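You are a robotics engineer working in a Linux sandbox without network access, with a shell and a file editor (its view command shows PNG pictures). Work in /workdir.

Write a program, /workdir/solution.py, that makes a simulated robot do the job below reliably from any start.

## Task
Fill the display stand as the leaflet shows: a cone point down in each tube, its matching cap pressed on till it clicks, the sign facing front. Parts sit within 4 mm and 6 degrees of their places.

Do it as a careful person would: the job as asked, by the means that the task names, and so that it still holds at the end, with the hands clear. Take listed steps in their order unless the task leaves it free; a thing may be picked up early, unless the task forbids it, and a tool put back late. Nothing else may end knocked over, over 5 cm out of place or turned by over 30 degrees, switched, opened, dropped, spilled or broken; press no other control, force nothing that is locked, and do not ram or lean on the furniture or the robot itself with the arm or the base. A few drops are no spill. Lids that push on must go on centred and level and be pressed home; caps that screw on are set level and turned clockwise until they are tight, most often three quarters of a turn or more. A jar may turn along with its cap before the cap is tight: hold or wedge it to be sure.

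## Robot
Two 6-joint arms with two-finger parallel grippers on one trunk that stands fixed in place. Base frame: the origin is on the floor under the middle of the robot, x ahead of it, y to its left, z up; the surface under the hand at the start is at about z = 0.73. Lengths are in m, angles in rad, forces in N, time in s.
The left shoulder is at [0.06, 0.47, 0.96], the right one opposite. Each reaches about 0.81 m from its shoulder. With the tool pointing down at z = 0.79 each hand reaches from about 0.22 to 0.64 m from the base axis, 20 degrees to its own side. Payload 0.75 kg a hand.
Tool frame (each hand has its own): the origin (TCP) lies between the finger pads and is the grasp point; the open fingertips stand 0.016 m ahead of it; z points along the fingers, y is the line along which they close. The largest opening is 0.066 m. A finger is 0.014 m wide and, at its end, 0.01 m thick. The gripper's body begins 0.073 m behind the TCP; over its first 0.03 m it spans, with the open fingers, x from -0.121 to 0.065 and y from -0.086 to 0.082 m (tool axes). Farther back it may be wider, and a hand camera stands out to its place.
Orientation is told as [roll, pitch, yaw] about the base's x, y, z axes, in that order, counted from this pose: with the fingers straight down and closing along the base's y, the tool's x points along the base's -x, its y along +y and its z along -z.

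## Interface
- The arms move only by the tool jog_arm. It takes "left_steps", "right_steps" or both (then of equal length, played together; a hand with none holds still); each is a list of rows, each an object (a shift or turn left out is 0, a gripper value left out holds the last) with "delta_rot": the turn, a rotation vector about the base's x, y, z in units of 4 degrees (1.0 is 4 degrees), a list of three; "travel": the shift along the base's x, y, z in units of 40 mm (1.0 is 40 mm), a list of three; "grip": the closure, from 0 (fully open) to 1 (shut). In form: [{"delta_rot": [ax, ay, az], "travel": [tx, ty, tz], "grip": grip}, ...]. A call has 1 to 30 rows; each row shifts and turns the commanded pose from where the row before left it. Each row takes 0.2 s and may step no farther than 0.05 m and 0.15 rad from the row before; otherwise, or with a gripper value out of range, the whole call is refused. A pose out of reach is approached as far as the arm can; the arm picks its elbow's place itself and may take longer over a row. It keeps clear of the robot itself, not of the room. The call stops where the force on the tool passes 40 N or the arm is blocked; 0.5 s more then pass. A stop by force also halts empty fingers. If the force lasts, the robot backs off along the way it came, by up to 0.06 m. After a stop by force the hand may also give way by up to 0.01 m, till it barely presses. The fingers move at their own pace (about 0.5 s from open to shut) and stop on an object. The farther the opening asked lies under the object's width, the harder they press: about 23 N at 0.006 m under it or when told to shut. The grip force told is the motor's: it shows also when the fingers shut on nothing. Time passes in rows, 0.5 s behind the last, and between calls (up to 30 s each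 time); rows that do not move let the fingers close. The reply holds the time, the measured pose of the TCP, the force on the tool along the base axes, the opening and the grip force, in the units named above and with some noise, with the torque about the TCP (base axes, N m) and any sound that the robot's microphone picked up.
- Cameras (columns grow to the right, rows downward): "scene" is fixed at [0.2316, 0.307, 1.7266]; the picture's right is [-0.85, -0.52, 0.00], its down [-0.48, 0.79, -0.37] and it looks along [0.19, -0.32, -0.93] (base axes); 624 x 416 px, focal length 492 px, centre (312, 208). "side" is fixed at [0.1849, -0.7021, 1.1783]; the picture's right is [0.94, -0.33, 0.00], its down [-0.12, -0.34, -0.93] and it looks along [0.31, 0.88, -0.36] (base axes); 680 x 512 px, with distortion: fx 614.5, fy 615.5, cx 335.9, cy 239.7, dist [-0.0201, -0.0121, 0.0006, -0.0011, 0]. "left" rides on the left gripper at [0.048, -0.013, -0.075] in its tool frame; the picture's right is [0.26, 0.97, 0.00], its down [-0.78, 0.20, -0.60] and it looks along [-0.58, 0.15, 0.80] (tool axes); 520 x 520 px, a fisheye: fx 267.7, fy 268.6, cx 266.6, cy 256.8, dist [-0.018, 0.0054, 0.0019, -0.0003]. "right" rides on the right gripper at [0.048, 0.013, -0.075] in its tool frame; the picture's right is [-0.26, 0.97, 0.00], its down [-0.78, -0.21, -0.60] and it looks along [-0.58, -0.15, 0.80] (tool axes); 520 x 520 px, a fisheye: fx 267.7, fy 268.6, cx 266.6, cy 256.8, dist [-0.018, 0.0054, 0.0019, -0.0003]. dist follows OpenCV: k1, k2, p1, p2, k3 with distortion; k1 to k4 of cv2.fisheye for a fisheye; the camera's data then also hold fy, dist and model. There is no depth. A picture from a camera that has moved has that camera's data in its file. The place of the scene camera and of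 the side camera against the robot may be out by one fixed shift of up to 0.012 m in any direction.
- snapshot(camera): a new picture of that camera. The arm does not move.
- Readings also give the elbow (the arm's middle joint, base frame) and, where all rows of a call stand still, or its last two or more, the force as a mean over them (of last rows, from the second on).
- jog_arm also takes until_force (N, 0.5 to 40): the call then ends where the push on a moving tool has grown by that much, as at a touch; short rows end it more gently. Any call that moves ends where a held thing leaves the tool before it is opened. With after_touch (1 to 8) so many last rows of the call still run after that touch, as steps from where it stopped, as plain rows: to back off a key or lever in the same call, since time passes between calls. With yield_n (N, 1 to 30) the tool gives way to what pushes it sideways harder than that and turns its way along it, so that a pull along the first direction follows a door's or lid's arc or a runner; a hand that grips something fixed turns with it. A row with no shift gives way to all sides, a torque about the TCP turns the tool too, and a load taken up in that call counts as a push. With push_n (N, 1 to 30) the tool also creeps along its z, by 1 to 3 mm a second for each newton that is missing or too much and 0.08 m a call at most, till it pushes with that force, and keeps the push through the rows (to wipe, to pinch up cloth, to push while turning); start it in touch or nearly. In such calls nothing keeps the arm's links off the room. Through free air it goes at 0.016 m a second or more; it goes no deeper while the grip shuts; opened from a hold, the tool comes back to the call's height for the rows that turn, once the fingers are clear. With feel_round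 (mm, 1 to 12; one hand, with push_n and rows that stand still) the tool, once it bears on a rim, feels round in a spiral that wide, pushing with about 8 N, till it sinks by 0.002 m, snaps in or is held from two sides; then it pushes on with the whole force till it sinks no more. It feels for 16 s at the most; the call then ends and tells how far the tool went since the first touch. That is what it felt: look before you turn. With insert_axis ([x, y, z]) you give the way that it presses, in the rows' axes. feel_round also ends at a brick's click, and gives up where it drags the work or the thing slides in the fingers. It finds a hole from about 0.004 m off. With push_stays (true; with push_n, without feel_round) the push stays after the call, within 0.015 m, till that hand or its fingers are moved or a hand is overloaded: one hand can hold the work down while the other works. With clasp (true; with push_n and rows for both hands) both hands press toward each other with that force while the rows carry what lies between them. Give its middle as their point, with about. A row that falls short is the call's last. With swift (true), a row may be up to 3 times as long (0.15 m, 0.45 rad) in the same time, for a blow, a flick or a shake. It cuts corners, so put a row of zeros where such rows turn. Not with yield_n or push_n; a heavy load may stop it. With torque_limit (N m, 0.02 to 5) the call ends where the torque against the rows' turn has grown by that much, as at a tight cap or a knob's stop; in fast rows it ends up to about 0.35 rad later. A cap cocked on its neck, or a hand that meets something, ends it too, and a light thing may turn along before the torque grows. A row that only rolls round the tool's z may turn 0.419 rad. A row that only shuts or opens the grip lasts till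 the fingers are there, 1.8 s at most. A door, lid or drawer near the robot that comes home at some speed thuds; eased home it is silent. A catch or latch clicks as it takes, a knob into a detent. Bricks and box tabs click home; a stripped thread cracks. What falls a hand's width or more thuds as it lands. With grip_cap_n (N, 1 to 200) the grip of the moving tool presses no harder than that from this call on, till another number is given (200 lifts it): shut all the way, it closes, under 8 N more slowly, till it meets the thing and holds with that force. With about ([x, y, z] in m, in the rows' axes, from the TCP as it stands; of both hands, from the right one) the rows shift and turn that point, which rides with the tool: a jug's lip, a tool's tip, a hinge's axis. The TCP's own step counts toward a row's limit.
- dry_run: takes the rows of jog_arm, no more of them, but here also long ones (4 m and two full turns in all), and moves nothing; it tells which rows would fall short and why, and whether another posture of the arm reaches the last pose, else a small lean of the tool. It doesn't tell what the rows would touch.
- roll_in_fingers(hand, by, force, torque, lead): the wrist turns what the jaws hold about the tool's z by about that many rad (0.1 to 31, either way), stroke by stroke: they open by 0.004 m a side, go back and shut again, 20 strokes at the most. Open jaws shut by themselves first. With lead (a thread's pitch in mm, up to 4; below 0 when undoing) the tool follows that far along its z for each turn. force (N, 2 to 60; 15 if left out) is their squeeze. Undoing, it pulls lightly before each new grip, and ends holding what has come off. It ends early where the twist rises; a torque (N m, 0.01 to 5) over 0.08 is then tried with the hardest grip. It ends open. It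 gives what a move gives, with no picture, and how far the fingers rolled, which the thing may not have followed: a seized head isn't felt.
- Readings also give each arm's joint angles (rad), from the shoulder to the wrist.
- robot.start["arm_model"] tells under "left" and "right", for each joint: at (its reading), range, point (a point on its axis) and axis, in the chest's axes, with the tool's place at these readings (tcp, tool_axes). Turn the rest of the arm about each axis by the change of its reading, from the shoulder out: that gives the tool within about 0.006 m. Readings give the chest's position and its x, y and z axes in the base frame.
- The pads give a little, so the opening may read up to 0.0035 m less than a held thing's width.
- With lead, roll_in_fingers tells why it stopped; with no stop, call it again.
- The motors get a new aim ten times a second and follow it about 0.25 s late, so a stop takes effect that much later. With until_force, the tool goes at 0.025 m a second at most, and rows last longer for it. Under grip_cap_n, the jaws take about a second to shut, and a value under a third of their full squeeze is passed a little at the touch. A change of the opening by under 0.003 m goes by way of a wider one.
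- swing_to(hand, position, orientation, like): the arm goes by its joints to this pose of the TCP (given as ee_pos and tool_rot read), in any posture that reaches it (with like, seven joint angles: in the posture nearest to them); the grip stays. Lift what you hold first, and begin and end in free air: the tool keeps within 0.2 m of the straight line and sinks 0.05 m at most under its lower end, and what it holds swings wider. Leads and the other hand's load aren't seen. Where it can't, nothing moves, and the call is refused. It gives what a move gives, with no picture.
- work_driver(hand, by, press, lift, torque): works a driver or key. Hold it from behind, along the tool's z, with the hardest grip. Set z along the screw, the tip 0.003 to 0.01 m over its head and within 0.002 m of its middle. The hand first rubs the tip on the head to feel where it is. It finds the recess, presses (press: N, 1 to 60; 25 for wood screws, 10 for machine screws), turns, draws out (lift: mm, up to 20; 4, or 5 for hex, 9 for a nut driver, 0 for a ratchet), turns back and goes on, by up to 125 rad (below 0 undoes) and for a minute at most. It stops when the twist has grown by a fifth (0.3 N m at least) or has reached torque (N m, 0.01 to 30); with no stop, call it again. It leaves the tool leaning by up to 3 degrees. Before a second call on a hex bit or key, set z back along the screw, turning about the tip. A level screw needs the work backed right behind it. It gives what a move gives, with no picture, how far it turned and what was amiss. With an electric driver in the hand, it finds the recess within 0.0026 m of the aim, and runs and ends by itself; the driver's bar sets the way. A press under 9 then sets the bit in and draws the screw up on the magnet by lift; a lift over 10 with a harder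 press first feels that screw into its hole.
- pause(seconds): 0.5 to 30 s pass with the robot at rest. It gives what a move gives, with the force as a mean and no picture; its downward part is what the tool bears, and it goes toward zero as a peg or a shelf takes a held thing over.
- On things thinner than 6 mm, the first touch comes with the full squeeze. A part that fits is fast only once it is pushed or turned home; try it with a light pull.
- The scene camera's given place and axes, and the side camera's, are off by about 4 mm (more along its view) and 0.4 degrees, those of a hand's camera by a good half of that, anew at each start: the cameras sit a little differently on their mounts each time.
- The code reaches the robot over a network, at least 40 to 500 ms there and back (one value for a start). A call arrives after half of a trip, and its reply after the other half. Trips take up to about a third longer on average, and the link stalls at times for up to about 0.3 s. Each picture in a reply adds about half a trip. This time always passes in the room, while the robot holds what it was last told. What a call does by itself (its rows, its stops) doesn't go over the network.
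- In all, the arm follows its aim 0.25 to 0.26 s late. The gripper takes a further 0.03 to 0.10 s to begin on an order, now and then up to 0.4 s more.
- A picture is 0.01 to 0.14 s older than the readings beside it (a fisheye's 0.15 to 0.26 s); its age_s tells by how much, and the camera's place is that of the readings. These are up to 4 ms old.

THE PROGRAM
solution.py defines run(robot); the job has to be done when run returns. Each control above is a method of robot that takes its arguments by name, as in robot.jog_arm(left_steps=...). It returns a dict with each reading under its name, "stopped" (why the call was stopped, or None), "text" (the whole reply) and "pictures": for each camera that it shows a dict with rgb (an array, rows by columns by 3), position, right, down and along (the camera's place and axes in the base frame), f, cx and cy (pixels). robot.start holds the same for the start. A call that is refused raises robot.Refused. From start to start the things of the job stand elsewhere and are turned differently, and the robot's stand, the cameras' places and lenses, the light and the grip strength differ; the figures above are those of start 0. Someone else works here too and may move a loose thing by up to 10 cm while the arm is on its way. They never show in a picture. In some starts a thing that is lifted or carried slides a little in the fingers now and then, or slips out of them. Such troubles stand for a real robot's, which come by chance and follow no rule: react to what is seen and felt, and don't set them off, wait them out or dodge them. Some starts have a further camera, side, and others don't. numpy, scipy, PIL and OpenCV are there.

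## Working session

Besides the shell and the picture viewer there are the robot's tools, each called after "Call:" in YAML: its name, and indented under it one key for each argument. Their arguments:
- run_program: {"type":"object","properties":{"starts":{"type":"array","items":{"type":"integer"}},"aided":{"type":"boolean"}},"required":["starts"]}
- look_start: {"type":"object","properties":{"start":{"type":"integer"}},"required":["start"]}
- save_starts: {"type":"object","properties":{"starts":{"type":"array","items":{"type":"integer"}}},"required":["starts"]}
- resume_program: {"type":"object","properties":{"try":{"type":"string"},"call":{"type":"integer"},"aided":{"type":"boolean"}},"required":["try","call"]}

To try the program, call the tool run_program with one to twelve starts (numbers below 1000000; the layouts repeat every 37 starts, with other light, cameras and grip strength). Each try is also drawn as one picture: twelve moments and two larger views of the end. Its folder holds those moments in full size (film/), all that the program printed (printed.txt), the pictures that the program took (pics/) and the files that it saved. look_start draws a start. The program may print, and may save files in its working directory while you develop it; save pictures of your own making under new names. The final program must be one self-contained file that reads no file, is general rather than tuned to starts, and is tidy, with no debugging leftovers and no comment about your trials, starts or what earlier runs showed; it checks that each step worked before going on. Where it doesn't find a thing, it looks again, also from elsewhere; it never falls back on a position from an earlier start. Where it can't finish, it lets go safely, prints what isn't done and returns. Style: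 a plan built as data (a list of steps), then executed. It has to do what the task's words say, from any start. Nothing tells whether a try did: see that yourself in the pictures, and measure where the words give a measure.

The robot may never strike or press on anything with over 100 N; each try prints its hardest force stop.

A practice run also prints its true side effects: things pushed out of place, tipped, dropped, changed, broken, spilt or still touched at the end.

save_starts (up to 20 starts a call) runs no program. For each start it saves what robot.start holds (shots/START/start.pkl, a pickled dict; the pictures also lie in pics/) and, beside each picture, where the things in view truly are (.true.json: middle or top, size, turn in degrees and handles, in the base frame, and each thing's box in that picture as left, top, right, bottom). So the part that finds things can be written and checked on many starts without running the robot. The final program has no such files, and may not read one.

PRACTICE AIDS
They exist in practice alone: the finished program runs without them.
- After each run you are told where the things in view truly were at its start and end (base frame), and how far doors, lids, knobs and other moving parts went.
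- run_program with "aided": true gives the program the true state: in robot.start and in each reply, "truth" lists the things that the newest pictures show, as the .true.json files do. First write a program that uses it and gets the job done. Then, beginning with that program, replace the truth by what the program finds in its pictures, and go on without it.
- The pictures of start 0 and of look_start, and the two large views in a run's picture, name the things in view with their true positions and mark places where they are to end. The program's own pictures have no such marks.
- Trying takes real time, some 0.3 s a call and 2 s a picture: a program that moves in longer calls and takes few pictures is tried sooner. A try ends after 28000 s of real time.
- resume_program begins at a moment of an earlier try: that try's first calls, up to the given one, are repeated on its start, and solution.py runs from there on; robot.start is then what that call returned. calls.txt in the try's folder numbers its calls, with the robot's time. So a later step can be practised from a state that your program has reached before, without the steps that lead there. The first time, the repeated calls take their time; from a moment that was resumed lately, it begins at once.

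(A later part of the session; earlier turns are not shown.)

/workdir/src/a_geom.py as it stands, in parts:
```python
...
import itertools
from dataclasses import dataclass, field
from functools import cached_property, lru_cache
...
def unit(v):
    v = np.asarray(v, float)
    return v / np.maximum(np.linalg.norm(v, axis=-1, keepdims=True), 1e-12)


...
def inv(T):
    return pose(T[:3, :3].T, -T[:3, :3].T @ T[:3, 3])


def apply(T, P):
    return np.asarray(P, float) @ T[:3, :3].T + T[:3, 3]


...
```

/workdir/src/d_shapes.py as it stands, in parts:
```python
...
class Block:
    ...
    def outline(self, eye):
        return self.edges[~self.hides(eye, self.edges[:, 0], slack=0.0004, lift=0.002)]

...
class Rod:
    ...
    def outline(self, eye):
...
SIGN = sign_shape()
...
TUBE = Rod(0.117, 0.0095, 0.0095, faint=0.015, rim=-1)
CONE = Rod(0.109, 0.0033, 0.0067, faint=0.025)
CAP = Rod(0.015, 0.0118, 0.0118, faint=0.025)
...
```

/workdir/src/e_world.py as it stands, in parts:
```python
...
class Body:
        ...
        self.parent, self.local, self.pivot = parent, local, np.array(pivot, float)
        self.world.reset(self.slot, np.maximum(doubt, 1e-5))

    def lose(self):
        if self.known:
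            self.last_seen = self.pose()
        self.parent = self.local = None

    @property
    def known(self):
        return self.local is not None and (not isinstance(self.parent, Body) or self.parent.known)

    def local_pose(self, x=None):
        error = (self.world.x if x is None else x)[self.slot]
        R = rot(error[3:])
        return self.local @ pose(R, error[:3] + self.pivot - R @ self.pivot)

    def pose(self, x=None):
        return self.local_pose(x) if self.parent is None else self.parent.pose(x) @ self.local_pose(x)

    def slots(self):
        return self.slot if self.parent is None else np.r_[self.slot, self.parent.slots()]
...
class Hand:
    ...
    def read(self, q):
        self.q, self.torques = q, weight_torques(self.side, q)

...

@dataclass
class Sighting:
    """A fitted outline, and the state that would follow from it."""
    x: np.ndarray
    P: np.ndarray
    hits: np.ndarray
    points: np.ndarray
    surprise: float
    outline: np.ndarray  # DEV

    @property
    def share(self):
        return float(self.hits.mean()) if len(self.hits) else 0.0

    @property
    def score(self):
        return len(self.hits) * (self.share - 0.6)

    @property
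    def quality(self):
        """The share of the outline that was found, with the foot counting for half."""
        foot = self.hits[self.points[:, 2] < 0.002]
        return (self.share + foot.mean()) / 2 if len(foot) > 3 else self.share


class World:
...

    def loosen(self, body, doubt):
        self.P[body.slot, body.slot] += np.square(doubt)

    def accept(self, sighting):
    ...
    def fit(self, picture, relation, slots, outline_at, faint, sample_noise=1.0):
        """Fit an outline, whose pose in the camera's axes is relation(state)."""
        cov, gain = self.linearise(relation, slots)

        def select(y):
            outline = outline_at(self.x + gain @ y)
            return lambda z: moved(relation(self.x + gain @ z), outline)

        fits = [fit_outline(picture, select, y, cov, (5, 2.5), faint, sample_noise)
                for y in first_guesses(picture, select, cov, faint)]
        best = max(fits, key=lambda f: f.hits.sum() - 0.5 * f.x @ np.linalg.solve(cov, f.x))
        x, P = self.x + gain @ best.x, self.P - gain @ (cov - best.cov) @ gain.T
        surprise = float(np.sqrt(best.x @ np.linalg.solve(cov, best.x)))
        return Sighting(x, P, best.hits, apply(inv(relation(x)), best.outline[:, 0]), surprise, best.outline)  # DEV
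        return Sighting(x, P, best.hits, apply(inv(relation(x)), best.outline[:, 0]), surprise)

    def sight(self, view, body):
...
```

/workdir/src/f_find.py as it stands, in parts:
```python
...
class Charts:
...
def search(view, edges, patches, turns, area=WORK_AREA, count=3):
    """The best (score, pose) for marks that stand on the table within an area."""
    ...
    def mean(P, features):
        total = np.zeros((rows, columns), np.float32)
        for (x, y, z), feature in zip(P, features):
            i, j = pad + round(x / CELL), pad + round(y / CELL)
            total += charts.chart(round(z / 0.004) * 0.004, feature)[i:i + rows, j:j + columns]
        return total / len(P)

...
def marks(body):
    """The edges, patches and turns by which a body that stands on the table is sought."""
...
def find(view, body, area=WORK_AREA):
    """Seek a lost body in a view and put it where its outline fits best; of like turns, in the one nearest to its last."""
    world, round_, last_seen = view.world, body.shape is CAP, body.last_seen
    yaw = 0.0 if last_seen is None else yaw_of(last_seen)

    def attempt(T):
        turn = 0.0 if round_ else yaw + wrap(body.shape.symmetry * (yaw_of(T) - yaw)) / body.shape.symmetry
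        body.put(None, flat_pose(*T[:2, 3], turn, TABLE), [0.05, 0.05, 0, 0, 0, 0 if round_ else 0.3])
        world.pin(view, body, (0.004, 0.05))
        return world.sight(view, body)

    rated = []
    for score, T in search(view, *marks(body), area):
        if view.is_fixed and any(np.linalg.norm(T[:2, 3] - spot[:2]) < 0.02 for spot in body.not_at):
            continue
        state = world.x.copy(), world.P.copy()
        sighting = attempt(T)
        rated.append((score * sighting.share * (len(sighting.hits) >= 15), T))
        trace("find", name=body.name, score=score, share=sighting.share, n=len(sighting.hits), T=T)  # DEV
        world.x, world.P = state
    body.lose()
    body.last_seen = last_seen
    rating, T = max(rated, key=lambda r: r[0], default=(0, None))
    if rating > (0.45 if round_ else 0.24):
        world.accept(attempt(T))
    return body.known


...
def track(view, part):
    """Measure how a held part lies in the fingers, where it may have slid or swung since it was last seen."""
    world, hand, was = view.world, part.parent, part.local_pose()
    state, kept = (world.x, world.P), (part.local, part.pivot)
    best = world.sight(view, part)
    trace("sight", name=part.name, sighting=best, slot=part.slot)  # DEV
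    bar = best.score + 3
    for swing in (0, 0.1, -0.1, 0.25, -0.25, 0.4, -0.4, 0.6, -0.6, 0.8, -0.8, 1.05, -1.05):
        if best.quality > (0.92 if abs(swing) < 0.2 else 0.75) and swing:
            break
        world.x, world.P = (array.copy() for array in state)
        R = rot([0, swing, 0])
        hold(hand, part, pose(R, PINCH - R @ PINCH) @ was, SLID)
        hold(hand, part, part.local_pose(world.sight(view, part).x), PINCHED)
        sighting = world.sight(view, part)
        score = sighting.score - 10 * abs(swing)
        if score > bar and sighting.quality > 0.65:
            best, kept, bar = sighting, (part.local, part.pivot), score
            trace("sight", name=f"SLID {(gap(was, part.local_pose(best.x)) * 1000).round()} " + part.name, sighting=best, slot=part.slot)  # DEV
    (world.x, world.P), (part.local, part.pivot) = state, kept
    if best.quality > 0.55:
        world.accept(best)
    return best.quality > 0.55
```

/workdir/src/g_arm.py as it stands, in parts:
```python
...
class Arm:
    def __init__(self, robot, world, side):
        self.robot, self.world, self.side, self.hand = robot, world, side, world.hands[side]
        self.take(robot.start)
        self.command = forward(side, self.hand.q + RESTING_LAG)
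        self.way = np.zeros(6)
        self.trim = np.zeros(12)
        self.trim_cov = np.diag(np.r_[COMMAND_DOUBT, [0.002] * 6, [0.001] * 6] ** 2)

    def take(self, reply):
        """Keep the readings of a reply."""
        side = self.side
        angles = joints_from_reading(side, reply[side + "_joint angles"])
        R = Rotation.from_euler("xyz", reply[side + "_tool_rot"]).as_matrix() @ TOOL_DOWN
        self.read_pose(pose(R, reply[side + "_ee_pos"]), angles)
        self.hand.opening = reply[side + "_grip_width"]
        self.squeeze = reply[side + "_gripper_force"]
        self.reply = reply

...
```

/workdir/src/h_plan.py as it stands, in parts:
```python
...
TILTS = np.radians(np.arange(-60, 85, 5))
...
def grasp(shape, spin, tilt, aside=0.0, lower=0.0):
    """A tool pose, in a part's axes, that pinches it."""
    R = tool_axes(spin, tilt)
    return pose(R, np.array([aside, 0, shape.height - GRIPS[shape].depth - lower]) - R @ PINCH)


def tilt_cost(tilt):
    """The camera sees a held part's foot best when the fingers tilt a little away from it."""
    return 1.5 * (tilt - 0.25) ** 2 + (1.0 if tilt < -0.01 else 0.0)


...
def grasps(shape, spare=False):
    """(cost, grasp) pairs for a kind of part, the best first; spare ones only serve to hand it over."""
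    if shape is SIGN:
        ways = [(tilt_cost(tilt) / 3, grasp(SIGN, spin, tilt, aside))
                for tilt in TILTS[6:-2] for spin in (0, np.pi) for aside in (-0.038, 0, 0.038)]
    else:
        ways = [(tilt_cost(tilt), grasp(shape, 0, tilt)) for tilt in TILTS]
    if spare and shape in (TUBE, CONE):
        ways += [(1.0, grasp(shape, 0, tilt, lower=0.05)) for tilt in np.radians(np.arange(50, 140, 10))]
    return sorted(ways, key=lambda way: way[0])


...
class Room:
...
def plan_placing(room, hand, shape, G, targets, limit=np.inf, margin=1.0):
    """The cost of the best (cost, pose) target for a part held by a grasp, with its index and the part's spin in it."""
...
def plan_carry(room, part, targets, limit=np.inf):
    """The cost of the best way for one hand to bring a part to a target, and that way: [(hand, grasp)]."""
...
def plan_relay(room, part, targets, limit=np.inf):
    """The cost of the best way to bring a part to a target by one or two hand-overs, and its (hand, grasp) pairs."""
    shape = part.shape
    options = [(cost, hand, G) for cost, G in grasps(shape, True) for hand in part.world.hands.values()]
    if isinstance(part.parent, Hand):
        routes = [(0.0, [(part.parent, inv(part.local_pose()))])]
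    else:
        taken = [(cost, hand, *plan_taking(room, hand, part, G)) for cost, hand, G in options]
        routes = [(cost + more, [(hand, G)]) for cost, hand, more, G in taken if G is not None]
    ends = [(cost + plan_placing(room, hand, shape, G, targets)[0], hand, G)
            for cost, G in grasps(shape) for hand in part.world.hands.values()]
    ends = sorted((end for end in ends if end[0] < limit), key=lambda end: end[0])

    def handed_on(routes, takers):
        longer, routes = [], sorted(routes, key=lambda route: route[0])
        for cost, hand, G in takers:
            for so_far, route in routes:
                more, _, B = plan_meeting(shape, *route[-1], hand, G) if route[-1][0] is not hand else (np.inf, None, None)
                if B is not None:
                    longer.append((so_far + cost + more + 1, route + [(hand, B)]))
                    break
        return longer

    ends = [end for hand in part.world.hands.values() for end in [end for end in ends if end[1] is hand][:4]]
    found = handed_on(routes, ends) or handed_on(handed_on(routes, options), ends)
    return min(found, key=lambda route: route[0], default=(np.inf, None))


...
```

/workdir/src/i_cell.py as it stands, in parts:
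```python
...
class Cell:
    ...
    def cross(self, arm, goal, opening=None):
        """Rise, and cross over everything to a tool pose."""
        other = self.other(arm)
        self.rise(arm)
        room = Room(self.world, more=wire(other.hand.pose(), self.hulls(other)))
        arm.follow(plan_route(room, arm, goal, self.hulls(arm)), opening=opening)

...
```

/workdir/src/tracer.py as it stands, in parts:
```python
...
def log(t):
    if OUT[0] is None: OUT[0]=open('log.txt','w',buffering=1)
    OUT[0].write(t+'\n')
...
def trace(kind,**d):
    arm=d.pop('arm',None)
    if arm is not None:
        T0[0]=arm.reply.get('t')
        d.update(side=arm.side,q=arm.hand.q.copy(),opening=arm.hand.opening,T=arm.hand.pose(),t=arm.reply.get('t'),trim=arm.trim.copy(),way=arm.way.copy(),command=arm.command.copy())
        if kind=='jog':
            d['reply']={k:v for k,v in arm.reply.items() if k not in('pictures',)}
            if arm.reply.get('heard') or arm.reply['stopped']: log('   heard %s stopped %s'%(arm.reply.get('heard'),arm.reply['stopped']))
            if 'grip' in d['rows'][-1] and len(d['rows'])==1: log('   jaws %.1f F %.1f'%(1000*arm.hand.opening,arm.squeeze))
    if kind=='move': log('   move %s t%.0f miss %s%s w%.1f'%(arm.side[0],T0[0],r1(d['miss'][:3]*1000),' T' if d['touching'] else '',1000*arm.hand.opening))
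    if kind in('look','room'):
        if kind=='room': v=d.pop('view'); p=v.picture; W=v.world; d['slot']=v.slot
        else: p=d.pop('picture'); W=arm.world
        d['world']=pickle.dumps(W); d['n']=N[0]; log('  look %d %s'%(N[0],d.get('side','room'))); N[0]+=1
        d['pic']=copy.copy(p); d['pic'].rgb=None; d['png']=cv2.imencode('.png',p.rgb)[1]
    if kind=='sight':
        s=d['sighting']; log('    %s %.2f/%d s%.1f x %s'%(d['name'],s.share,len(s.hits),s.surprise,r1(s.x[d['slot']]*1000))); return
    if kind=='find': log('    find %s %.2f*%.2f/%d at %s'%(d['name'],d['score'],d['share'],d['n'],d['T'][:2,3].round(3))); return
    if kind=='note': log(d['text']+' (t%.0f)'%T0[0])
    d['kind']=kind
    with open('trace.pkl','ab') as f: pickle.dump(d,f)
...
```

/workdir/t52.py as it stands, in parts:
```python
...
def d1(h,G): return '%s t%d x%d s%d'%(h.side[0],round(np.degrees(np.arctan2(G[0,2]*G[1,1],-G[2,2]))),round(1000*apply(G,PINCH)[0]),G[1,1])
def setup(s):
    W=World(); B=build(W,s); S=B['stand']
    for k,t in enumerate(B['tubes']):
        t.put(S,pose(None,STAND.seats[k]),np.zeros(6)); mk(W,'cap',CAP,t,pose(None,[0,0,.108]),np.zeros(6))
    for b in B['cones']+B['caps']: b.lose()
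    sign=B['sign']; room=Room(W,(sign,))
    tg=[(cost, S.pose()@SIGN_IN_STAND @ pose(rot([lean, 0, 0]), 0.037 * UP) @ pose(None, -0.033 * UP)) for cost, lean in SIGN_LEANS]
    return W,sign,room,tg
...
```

```bash
cd /workdir && for s in 101 104 110; do grep -A100 "fetch sign" runs/019_start$s/log.txt | grep -E "fetch|entered|sign [01]|SLID" | cut -c1-100; done; grep -B3 -A14 "fetch.* tilt 20" runs/019_start100/log.txt | grep -E "cap entered" | head -5;  grep -E "cap entered" runs/019_start100/log.txt | cut -c1-100
```

```text
fetch sign cost 3.33 right tilt 40 at [38.  0. 36.] (t694)
    sign 0.80/104 s2.0 x 0.1 0.1 0.9 -11.7 2.2 0.0
    sign 0.96/104 s5.4 x 0.0 -0.4 1.2 -8.3 -1.5 -0.0
    sign 1.00/32 s1.7 x -1.0 -0.1 0.9 -0.6 22.7 -0.0
    sign 0.84/32 s0.2 x -1.0 -0.1 1.0 -0.6 20.6 -0.0
sign entered [1.6 4.  9.8] mouth 7.7 inside 0.0 aside [-0.1  0.2 -0. ] (t725)
    sign 0.91/32 s0.5 x -1.0 -0.2 1.0 0.1 24.1 -0.0
sign entered [-0.4  0.1  1.7] mouth 7.7 inside 0.0 aside [-0.8  0.9 -0. ] (t729)
    sign 0.94/47 s1.1 x 0.1 0.3 0.4 0.5 -4.1 -1.4
fetch sign cost 3.25 right tilt 5 at [38.  0. 36.] (t759)
    sign 0.96/69 s3.0 x 0.1 0.6 0.1 -30.0 5.4 -0.0
    sign 0.92/104 s2.2 x -0.1 0.6 0.8 -30.6 10.5 0.0
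    sign 0.86/29 s0.5 x -0.1 -0.1 0.1 3.3 -8.3 -0.0
    sign 0.90/30 s0.6 x 0.1 -0.1 0.3 2.8 -5.0 -0.0
sign entered [0.2 2.8 4. ] mouth 4.9 inside 0.0 aside [-1.   0.5 -0. ] (t790)
    sign 0.93/30 s0.3 x 0.3 -0.1 0.4 2.8 -2.9 -0.0
sign entered [-0.2 -0.2  0.1] mouth 4.9 inside 0.0 aside [-1.8  1.  -0. ] (t795)
    sign 0.63/35 s0.2 x 0.4 0.0 0.0 3.7 2.2 0.1
fetch sign cost 7.10 right tilt 15 at [-38.   0.  36.] > left tilt 70 at [38.  0. 36.] > right tilt 
    sign 0.95/77 s1.7 x 0.1 0.5 -0.0 -13.5 2.9 -0.0
    sign 0.99/72 s1.8 x 0.3 0.4 -0.4 -13.5 2.1 -0.0
    sign 1.00/56 s1.4 x 0.2 -0.2 0.7 3.6 2.6 -0.0
    sign 1.00/56 s1.0 x 0.3 -0.4 1.1 5.7 -1.5 -0.0
    sign 0.97/77 s1.6 x 0.4 -0.3 0.8 4.2 3.2 -0.0
    sign 0.94/52 s1.6 x 0.3 -0.3 0.8 4.1 3.6 -0.0
    sign 0.98/48 s0.9 x -0.6 -0.0 0.1 0.7 16.2 0.0
    sign 0.92/48 s0.8 x -1.0 -0.0 0.0 -1.5 17.3 0.0
    sign 0.99/95 s2.0 x -0.2 0.0 0.2 -0.0 13.6 0.0
    sign 1.00/92 s1.5 x -0.1 0.1 0.2 -0.7 11.2 0.0
    sign 0.94/31 s0.9 x 0.5 -0.0 0.5 1.8 -12.7 0.0
    sign 0.72/29 s1.1 x 0.5 -0.1 0.8 2.9 -3.9 0.0
    SLID [ 2.  0.  0. -2. 39.  1.] sign 0.97/31 s0.3 x 0.1 -0.0 0.1 0.9 6.7 0.0
sign entered [2.  2.9 5.9] mouth 5.8 inside 0.0 aside [ 0.3 -0.4  0. ] (t769)
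    sign 1.00/31 s0.2 x 0.1 -0.0 0.2 1.4 11.3 0.0
sign entered [3.5 3.1 6.4] mouth 5.8 inside 0.0 aside [ 0.9 -1.2  0. ] (t774)
    sign 0.97/31 s0.2 x 0.2 -0.0 0.3 2.3 15.6 0.0
sign entered [4.  2.5 6.3] mouth 5.8 inside 0.0 aside [ 1.7  0.6 -0. ] (t779)
    sign 0.97/29 s0.2 x 0.2 -0.0 0.4 3.0 19.5 0.0
sign entered [0.9 1.8 4.8] mouth 5.8 inside 0.0 aside [-1.2 -1.4  0. ] (t784)
    sign 0.97/29 s0.2 x 0.3 -0.0 0.5 3.7 23.2 0.0
sign entered [0.8 0.  1.1] mouth 5.8 inside 0.0 aside [-0.3  0.4 -0. ] (t789)
pink cap entered [-1.2 -0.4  1.3] mouth 9.0 inside 2.0 aside [-0.2  0.4  0. ] (t520)
white cap entered [-0.7  0.4  2.8] mouth 9.0 inside 2.0 aside [-0.2  0.3  0. ] (t558)
brown cap entered [0.2 0.  0.8] mouth 9.0 inside 2.0 aside [-0.3  0.3  0. ] (t593)
pink cap entered [-0.8  0.4  1.9] mouth 9.0 inside 2.0 aside [-0.2  0.3  0. ] (t631)
white cap entered [-0.6  1.3  1.2] mouth 9.0 inside 2.0 aside [-0.2  0.4  0. ] (t670)
brown cap entered [ 1.  -0.8  9.2] mouth 9.0 inside 2.0 aside [-0.3  0.3  0. ] (t707)
brown cap entered [ 0.2 -0.6  9.1] mouth 9.0 inside 2.0 aside [-1.  1. -0.] (t713)
brown cap entered [-0.1 -0.8  8.9] mouth 9.0 inside 2.0 aside [0.4 1.  0. ] (t717)
brown cap entered [-1.3  0.2  2.4] mouth 9.0 inside 2.0 aside [-1.  -0.4  0. ] (t722)
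```

```bash
cd /workdir && rm -rf src_bak2 && cp -r src src_bak2 && python - <<'E'
def sub(p,*pairs):
    s=open(p).read()
    for a,b in pairs:
        assert s.count(a)==1,(p,a,s.count(a))
        s=s.replace(a,b)
    open(p,'w').write(s)
sub('src/a_geom.py',("dataclass, field","dataclass"))
sub('src/e_world.py',
('''    """A fitted outline, and the state that would follow from it."""
    x: np.ndarray
    P: np.ndarray
    hits: np.ndarray
    points: np.ndarray
    surprise: float
    outline: np.ndarray  # DEV
''','''    """A fitted outline in the camera's axes, its points in the body's own, and the state that would follow from it."""
    x: np.ndarray
    P: np.ndarray
    hits: np.ndarray
    outline: np.ndarray
    points: np.ndarray
    surprise: float
'''),
('''    @property
    def quality(self):
        """The share of the outline that was found, with the foot counting for half."""
        foot = self.hits[self.points[:, 2] < 0.002]
        return (self.share + foot.mean()) / 2 if len(foot) > 3 else self.share
''','''    def stressing(self, chosen):
        """The share of the outline that was found, with some chosen samples counting for half."""
        return (self.share + self.hits[chosen].mean()) / 2 if chosen.sum() > 3 and len(self.hits) else self.share

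    @property
    def foot_share(self):
        return self.stressing(self.points[:, 2] < 0.002)

    @property
    def contour_share(self):
        points, along = self.outline[:, 0], self.outline[:, 1]
        sides = unit(np.cross(points, along)) @ points.T
        return self.stressing(np.all(sides > -2e-4, 1) | np.all(sides < 2e-4, 1))
'''),
('''        return Sighting(x, P, best.hits, apply(inv(relation(x)), best.outline[:, 0]), surprise, best.outline)  # DEV
        return Sighting(x, P, best.hits, apply(inv(relation(x)), best.outline[:, 0]), surprise)
''','''        return Sighting(x, P, best.hits, best.outline, apply(inv(relation(x)), best.outline[:, 0]), surprise)
'''),
('''    def loosen(self, body, doubt):
        self.P[body.slot, body.slot] += np.square(doubt)
''','''    def loosen(self, slot, doubt):
        self.P[slot, slot] += np.square(doubt)
'''))
s=open('src/f_find.py').read().replace('.quality','.foot_share'); open('src/f_find.py','w').write(s)
sub('src/f_find.py',
('''    rated = []
    for score, T in search(view, *marks(body), area):
''','''    rated = []
    for score, T in search(view, *marks(body), area):
'''),
("rated.append((score * sighting.share * (len(sighting.hits) >= 15), T))",
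 "rated.append((score * sighting.contour_share * (len(sighting.hits) >= 15 and sighting.contour_share > 0.7), T))"),
("share=sighting.share, n=","share=sighting.contour_share, n="))
sub('src/tracer.py',("log('    %s %.2f/%d s%.1f x %s'%(d['name'],s.share,len(s.hits)","log('    %s %.2f(%.2f)/%d s%.1f x %s'%(d['name'],s.share,s.contour_share,len(s.hits)"))
sub('src/g_arm.py',
("        self.take(robot.start)\n","        self.heard = []\n        self.take(robot.start)\n"),
("""        self.squeeze = reply[side + "_gripper_force"]
""","""        self.squeeze = reply[side + "_gripper_force"]  # DEV
        self.heard += [str(reply["heard"])] if reply.get("heard") else []
"""))
sub('src/h_plan.py',
('''        ways = [(tilt_cost(tilt), grasp(shape, 0, tilt)) for tilt in TILTS]
    if spare and shape in (TUBE, CONE):
''','''        ways = [(tilt_cost(tilt) + (shape is CAP) * 3 * tilt ** 2, grasp(shape, 0, tilt)) for tilt in TILTS]
    if spare and shape is SIGN:
        ways += [(1.0, grasp(SIGN, spin, np.pi, aside, lower=0.03)) for spin in (0, np.pi) for aside in (-0.038, 0.038)]
    if spare and shape in (TUBE, CONE):
'''),
('by one or two hand-overs,','by up to three hand-overs,'),
('''    ends = [end for hand in part.world.hands.values() for end in [end for end in ends if end[1] is hand][:4]]
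    found = handed_on(routes, ends) or handed_on(handed_on(routes, options), ends)
    return min(found, key=lambda route: route[0], default=(np.inf, None))
''','''    found = []
    for _ in range(3):
        found += handed_on(routes, ends)
        if not ends or min((cost for cost, _ in found), default=np.inf) < min((cost for cost, _ in routes), default=np.inf) + ends[0][0] + 4:
            break
        routes = handed_on(routes, options)
    return min(found, key=lambda route: route[0], default=(np.inf, None))
'''))
E
cat > t53.py <<'E'
from t52 import *
def desc(route): return ' > '.join(d1(h,G) for h,G in route) if route else 'X'
def sim(s):
    W,sign,room,tg=setup(s); t0=time.time()
    L=lambda r: plan_placing(room,r[-1][0],SIGN,r[-1][1],tg)[1] if r else ''
    c,r=plan_carry(room,sign,tg); o='%2d direct %.1f %s L%s'%(s,c,desc(r),L(r))
    if c>4:
        c,r=plan_relay(room,sign,tg,c); o+=' | relay %.1f %s L%s'%(c,desc(r),L(r))
    return o+' %.0fs'%(time.time()-t0)
if __name__=='__main__':
    from multiprocessing import Pool
    for o in Pool(2).imap(sim,eval(sys.argv[1])): print(o)
E
python t53.py "range(37)"
```

```text
 0 direct inf X L | relay 5.8 r t30 x38 s-1 > l t-25 x-38 s-1 L3 10s
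 1 direct inf X L | relay 5.9 r t0 x-38 s-1 > l t55 x38 s-1 L2 10s
 2 direct 3.5 r t25 x38 s-1 L3 4s
 3 direct 3.4 r t0 x38 s-1 L4 4s
 4 direct 3.1 r t0 x0 s-1 L4 3s
 5 direct inf X L | relay 5.6 r t0 x-38 s-1 > l t55 x38 s-1 L0 12s
 6 direct 2.9 r t25 x38 s-1 L3 2s
 7 direct 3.1 r t0 x38 s-1 L4 4s
 8 direct 3.5 r t0 x38 s1 L4 6s
 9 direct 3.5 r t0 x38 s-1 L3 4s
10 direct 3.3 r t0 x38 s1 L4 4s
11 direct 5.3 r t55 x38 s-1 L1 | relay 6.5 r t0 x38 s1 > l t55 x-38 s1 L0 11s
12 direct 3.4 r t25 x38 s-1 L3 3s
13 direct inf X L | relay 5.8 r t15 x-38 s-1 > l t70 x38 s-1 L2 8s
14 direct inf X L | relay 6.7 r t0 x-38 s-1 > l t55 x38 s-1 > r t40 x-38 s1 L2 11s
15 direct inf X L | relay 6.1 r t70 x-38 s1 > l t10 x38 s-1 L4 10s
16 direct 3.4 r t5 x0 s-1 L3 4s
17 direct 3.5 r t0 x-38 s1 L4 4s
18 direct 5.8 r t5 x0 s1 L3 | relay 9.1 r t35 x-38 s1 > l t55 x38 s-1 > r t0 x-38 s-1 L3 14s
19 direct 4.3 r t5 x-38 s1 L4 | relay 6.7 r t5 x-38 s-1 > l t60 x38 s-1 > r t25 x-38 s1 L3 10s
20 direct inf X L | relay 7.3 r t15 x-38 s-1 > l t70 x38 s-1 > r t25 x-38 s1 L3 8s
21 direct inf X L | relay 5.4 r t0 x-38 s-1 > l t55 x38 s-1 L0 7s
22 direct 3.5 r t25 x-38 s1 L3 4s
23 direct 3.7 r t5 x38 s-1 L4 2s
24 direct 3.5 r t25 x38 s-1 L3 2s
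25 direct 3.4 r t25 x38 s-1 L3 3s
26 direct 3.4 r t25 x38 s-1 L3 3s
27 direct 3.3 r t40 x38 s-1 L2 2s
28 direct 3.3 r t25 x38 s-1 L3 3s
29 direct 3.3 r t0 x38 s-1 L4 2s
30 direct 3.2 r t5 x38 s-1 L4 3s
31 direct 3.7 r t30 x-38 s1 L3 3s
32 direct 3.9 r t55 x-38 s1 L1 3s
33 direct 3.3 r t0 x0 s-1 L4 4s
34 direct 4.0 r t20 x38 s-1 L3 | relay 5.1 r t0 x-38 s-1 > l t55 x38 s-1 L2 10s
35 direct 3.5 r t0 x-38 s1 L4 4s
36 direct inf X L | relay 7.1 r t15 x-38 s-1 > l t70 x38 s-1 > r t25 x-38 s1 L3 8s
```

```bash
cd /workdir; wc -l src/*.py; cat devsol.py; cat src/i_cell.py
```

```text
  139 src/a_geom.py
   73 src/b_kin.py
  166 src/c_edges.py
  177 src/d_shapes.py
  330 src/e_world.py
  187 src/f_find.py
  187 src/g_arm.py
  288 src/h_plan.py
  193 src/i_cell.py
  345 src/j_job.py
   45 src/tracer.py
 2130 total
import os; os.environ['OMP_NUM_THREADS']=os.environ['OPENBLAS_NUM_THREADS']='1'
import sys; sys.path.insert(0,'/workdir/src')
import tracer,cv2; cv2.setNumThreads(1)
from j_job import *
from h_plan import *  # DEV

# ------------------------------------------------- getting about and looking

PARK = {side: pose(TOOL_DOWN, [0.25, -0.47 * SIDE[side], 1.03]) for side in SIDE}
LOOKOUTS = [(0.42, 0.15), (0.45, -0.15), (0.3, 0.3), (0.26, 0.1), (0.58, 0.25), (0.3, -0.25), (0.6, -0.1), (0.3, -0.05)]
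SEATED = np.array([0.0004, 0.0004, 0.0005, 0.012, 0.012, 0])
NUDGED = np.array([0.0007, 0.0007, 0, 0, 0, 0.008])
SHOVED = np.array([0.005, 0.005, 0, 0, 0, 0.05])


class Cell:
    """The robot and the things on its table."""

    def __init__(self, robot):
        self.robot = robot
        self.world = world = World()
        self.arms = {side: Arm(robot, world, side) for side in SIDE}
        self.cameras = {name: world.allot([0.008] * 3 + [0.005] * 3)
                        for name in ("scene", "side") if name in robot.start["pictures"]}
        self.stand, self.leaflet = Body(world, "stand", STAND), Body(world, "leaflet", LEAFLET)
        self.cone_rack, self.tube_rack = Body(world, "cone rack", CONE_RACK), Body(world, "tube rack", TUBE_RACK)
        self.holder = Body(world, "sign holder", SIGN_HOLDER)
        self.blocks = [self.stand, self.cone_rack, self.tube_rack, self.holder]
        self.parts = [Body(world, colour + " cap", CAP, colour) for colour in COLOURS * 2]
        for rack, name, shape in ((self.tube_rack, "tube", TUBE), (self.cone_rack, "cone", CONE), (self.holder, "sign", SIGN)):
            for seat in rack.shape.seats:
                self.parts.append(Body(world, name, shape))
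                self.parts[-1].put(rack, pose(None, seat), SEATED)
        self.colours = None

    def other(self, arm):
        return next(other for other in self.arms.values() if other is not arm)

    def held(self, arm):
        return next((part for part in self.parts if part.parent is arm.hand), None)

    def hulls(self, arm):
        part = self.held(arm)
        return loaded(part.shape, part.local_pose()) if part else hand_solid(round(arm.hand.opening, 3))

    def rise(self, arm):
        T = arm.hand.pose()
        high = Room(self.world).raised(T, self.hulls(arm))
        if high[2, 3] > T[2, 3] + 0.003:
            arm.move(high)

    def cross(self, arm, goal, opening=None):
        """Rise, and cross over everything to a tool pose."""
        other = self.other(arm)
        self.rise(arm)
        room = Room(self.world, more=wire(other.hand.pose(), self.hulls(other)))
        arm.follow(plan_route(room, arm, goal, self.hulls(arm)), opening=opening)

    def park(self, arm):
        if extent(gap(PARK[arm.side], arm.hand.pose())) > 0.06:
            self.cross(arm, PARK[arm.side])

    def park_both(self):
        for arm in sorted(self.arms.values(), key=lambda arm: SIDE[arm.side] * arm.hand.pose()[1, 3]):
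            self.park(arm)

    def travel(self, arm, goal, opening=None):
        """Cross to a tool pose once the other arm has made way."""
        self.park(self.other(arm))
        self.cross(arm, goal, opening)

    def check(self, view, body, least, samples=20):
        """Narrow a body's place by a view. False where it isn't there, None where too little of it is in view."""
        sighting = self.world.sight(view, body)
        trace("sight", name=body.name, sighting=sighting, slot=body.slot)  # DEV
        if len(sighting.hits) < samples:
            return None
        if sighting.share < least or sighting.surprise > 5:
            return False
        self.world.accept(sighting)
        return True

    def observe(self, arm, focus=None):
        """Take a picture with a hand's camera and correct it by the blocks nearby; the focus has to be in its place."""
        view = arm.look()
        eye = view.camera()[:3, 3]
        for block in sorted(self.blocks, key=lambda b: b is not focus):
            if not block.known or (block is not focus and np.linalg.norm(block.foot - eye) > 0.3):
                continue
            if self.check(view, block, 0.6 if block is focus else 0.7, samples=40) is False and block is focus:
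                self.world.loosen(block, SHOVED)
                if not self.check(view, block, 0.65):
                    self.refind(view, block)
        return view

    def refind(self, view, body):
        """Seek a body near the place that it has gone from."""
        was = body.foot
        body.lose()
        body.not_at.append(was)
        find(view, body, around(was, 0.13))
        raise Trouble(f"the {body.name} is not where it was")

    def view_of(self, arm, point, far, turn=0.0, tilt=0.0, focus=None):
        """A picture of a point from about this far; None where the arm can't get one."""
        T = plan_view(Room(self.world), arm.hand, point, far, turn, tilt)
        if T is None:
            return None
        self.travel(arm, T, opening=None if self.held(arm) else FULL_OPENING)
        return self.observe(arm, focus)

    def nearer_arm(self, point):
        return self.arms["left" if point[1] > 0 else "right"]

    def views(self):
        """Pictures of the table: from the fixed cameras with the arms parked, then from the hands' lookouts."""
        self.park_both()
        for name, slot in self.cameras.items():
            view = View(self.world, Picture(self.robot.snapshot(camera=name)["pictures"][name]), slot)
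            trace("room", view=view)  # DEV
            for block in self.blocks:
                if block.known:
                    self.check(view, block, 0.7)
            yield view
        for spot in LOOKOUTS:
            view = self.view_of(self.nearer_arm(spot), np.r_[spot, TABLE], 0.28)
            if view:
                yield view

    def seek(self, bodies, enough=all):
        """Look about till all (or any) of these bodies are known."""
        views = self.views()
        while not enough(body.known for body in bodies):
            view = next(views, None)
            if view is None:
                raise Trouble("not found: " + ", ".join(body.name for body in bodies if not body.known))
            for body in bodies:
                if not body.known:
                    find(view, body)

    def survey(self):
        """Find everything on the table and read the leaflet's plan of the stand."""
        needed = self.blocks[:3] + [self.leaflet, self.holder]
        for view in self.views():
            for body in needed + [part for part in self.parts if part.shape is CAP]:
                if not body.known:
                    find(view, body)
            if self.leaflet.known and not self.colours:
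                spots = LEAFLET.dots[:, None] + 0.003 * ALL_WAYS
                colours = [colour_at(view, apply(self.leaflet.pose(), P)) for P in spots]
                self.colours = colours if all(colours.count(colour) == 2 for colour in COLOURS) else None
            if self.colours and all(body.known for body in needed):
                return
        raise Trouble("not found: " + (", ".join(body.name for body in needed if not body.known) or "the leaflet's plan"))

    def calibrate(self, side):
        """Learn how far an arm's readings are out, from views of the stand."""
        arm, seen = self.arms[side], 0
        for far, turn, tilt in ((0.2, 0, 0.1), (0.15, 0.5, 0.3), (0.13, -0.4, 0.5), (0.2, 0.3, 0.0), (0.16, -0.2, 0.2)):
            view = self.view_of(arm, self.stand.top, far, turn, tilt, focus=self.stand)
            if view and seen == 0:
                self.world.accept(self.world.sight_fingers(view))
            seen += view is not None
            if seen == 3:
                return
        raise Trouble(f"the {side} hand can't get a view of the stand")

    def sort_cones(self):
        """Tell the colours of the cones in their rack."""
        cones, rack = [part for part in self.parts if part.shape is CONE], self.cone_rack
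        for turn, tilt in ((0, 0.3), (0.6, 0.4), (-0.6, 0.4)):
            view = self.view_of(self.nearer_arm(rack.foot), rack.top + 0.04 * UP, 0.15, turn, tilt, focus=rack)
            for cone in cones if view else ():
                P = apply(cone.pose(), np.outer(np.linspace(0.06, 0.1, 9), UP))
                cone.colour = colour_at(view, P[~self.world.hidden(view.camera()[:3, 3], P, but=(cone,))]) or cone.colour
            if all(sum(cone.colour == colour for cone in cones) == 2 for colour in COLOURS):
                return
        raise Trouble("the cones' colours can't be told")

    def read_sign(self):
        """Turn the sign's own axes so that its printed face is the front (-y)."""
        sign, prints = self.parts[-1], {}
        arm = self.nearer_arm(sign.foot)
        toward = sign.foot - SHOULDER[arm.side]
        turn = wrap(2 * (yaw_of(sign.pose()) + np.pi / 2 - np.arctan2(toward[1], toward[0]))) / 2
        for more, tilt in ((0, 0.6), (-np.pi * np.sign(turn), 0.0)):
            view = self.view_of(arm, sign.top, 0.1, turn + more, tilt, focus=self.holder)
            if view and self.check(view, sign, 0.55):
                side = np.sign(apply(inv(sign.pose()), view.camera()[:3, 3])[1])
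                prints[side] = print_share(view, sign, side)
                trace("note", text=f"print {side} {prints[side]:.3f}")  # DEV
                if prints[side] > 0.05:
                    break
        if not prints:
            raise Trouble("the sign's faces can't be seen")
        if prints.get(1, 0.02) > prints.get(-1, 0.02):
            sign.put(sign.parent, spun(sign.local_pose(), np.pi), SEATED)
```

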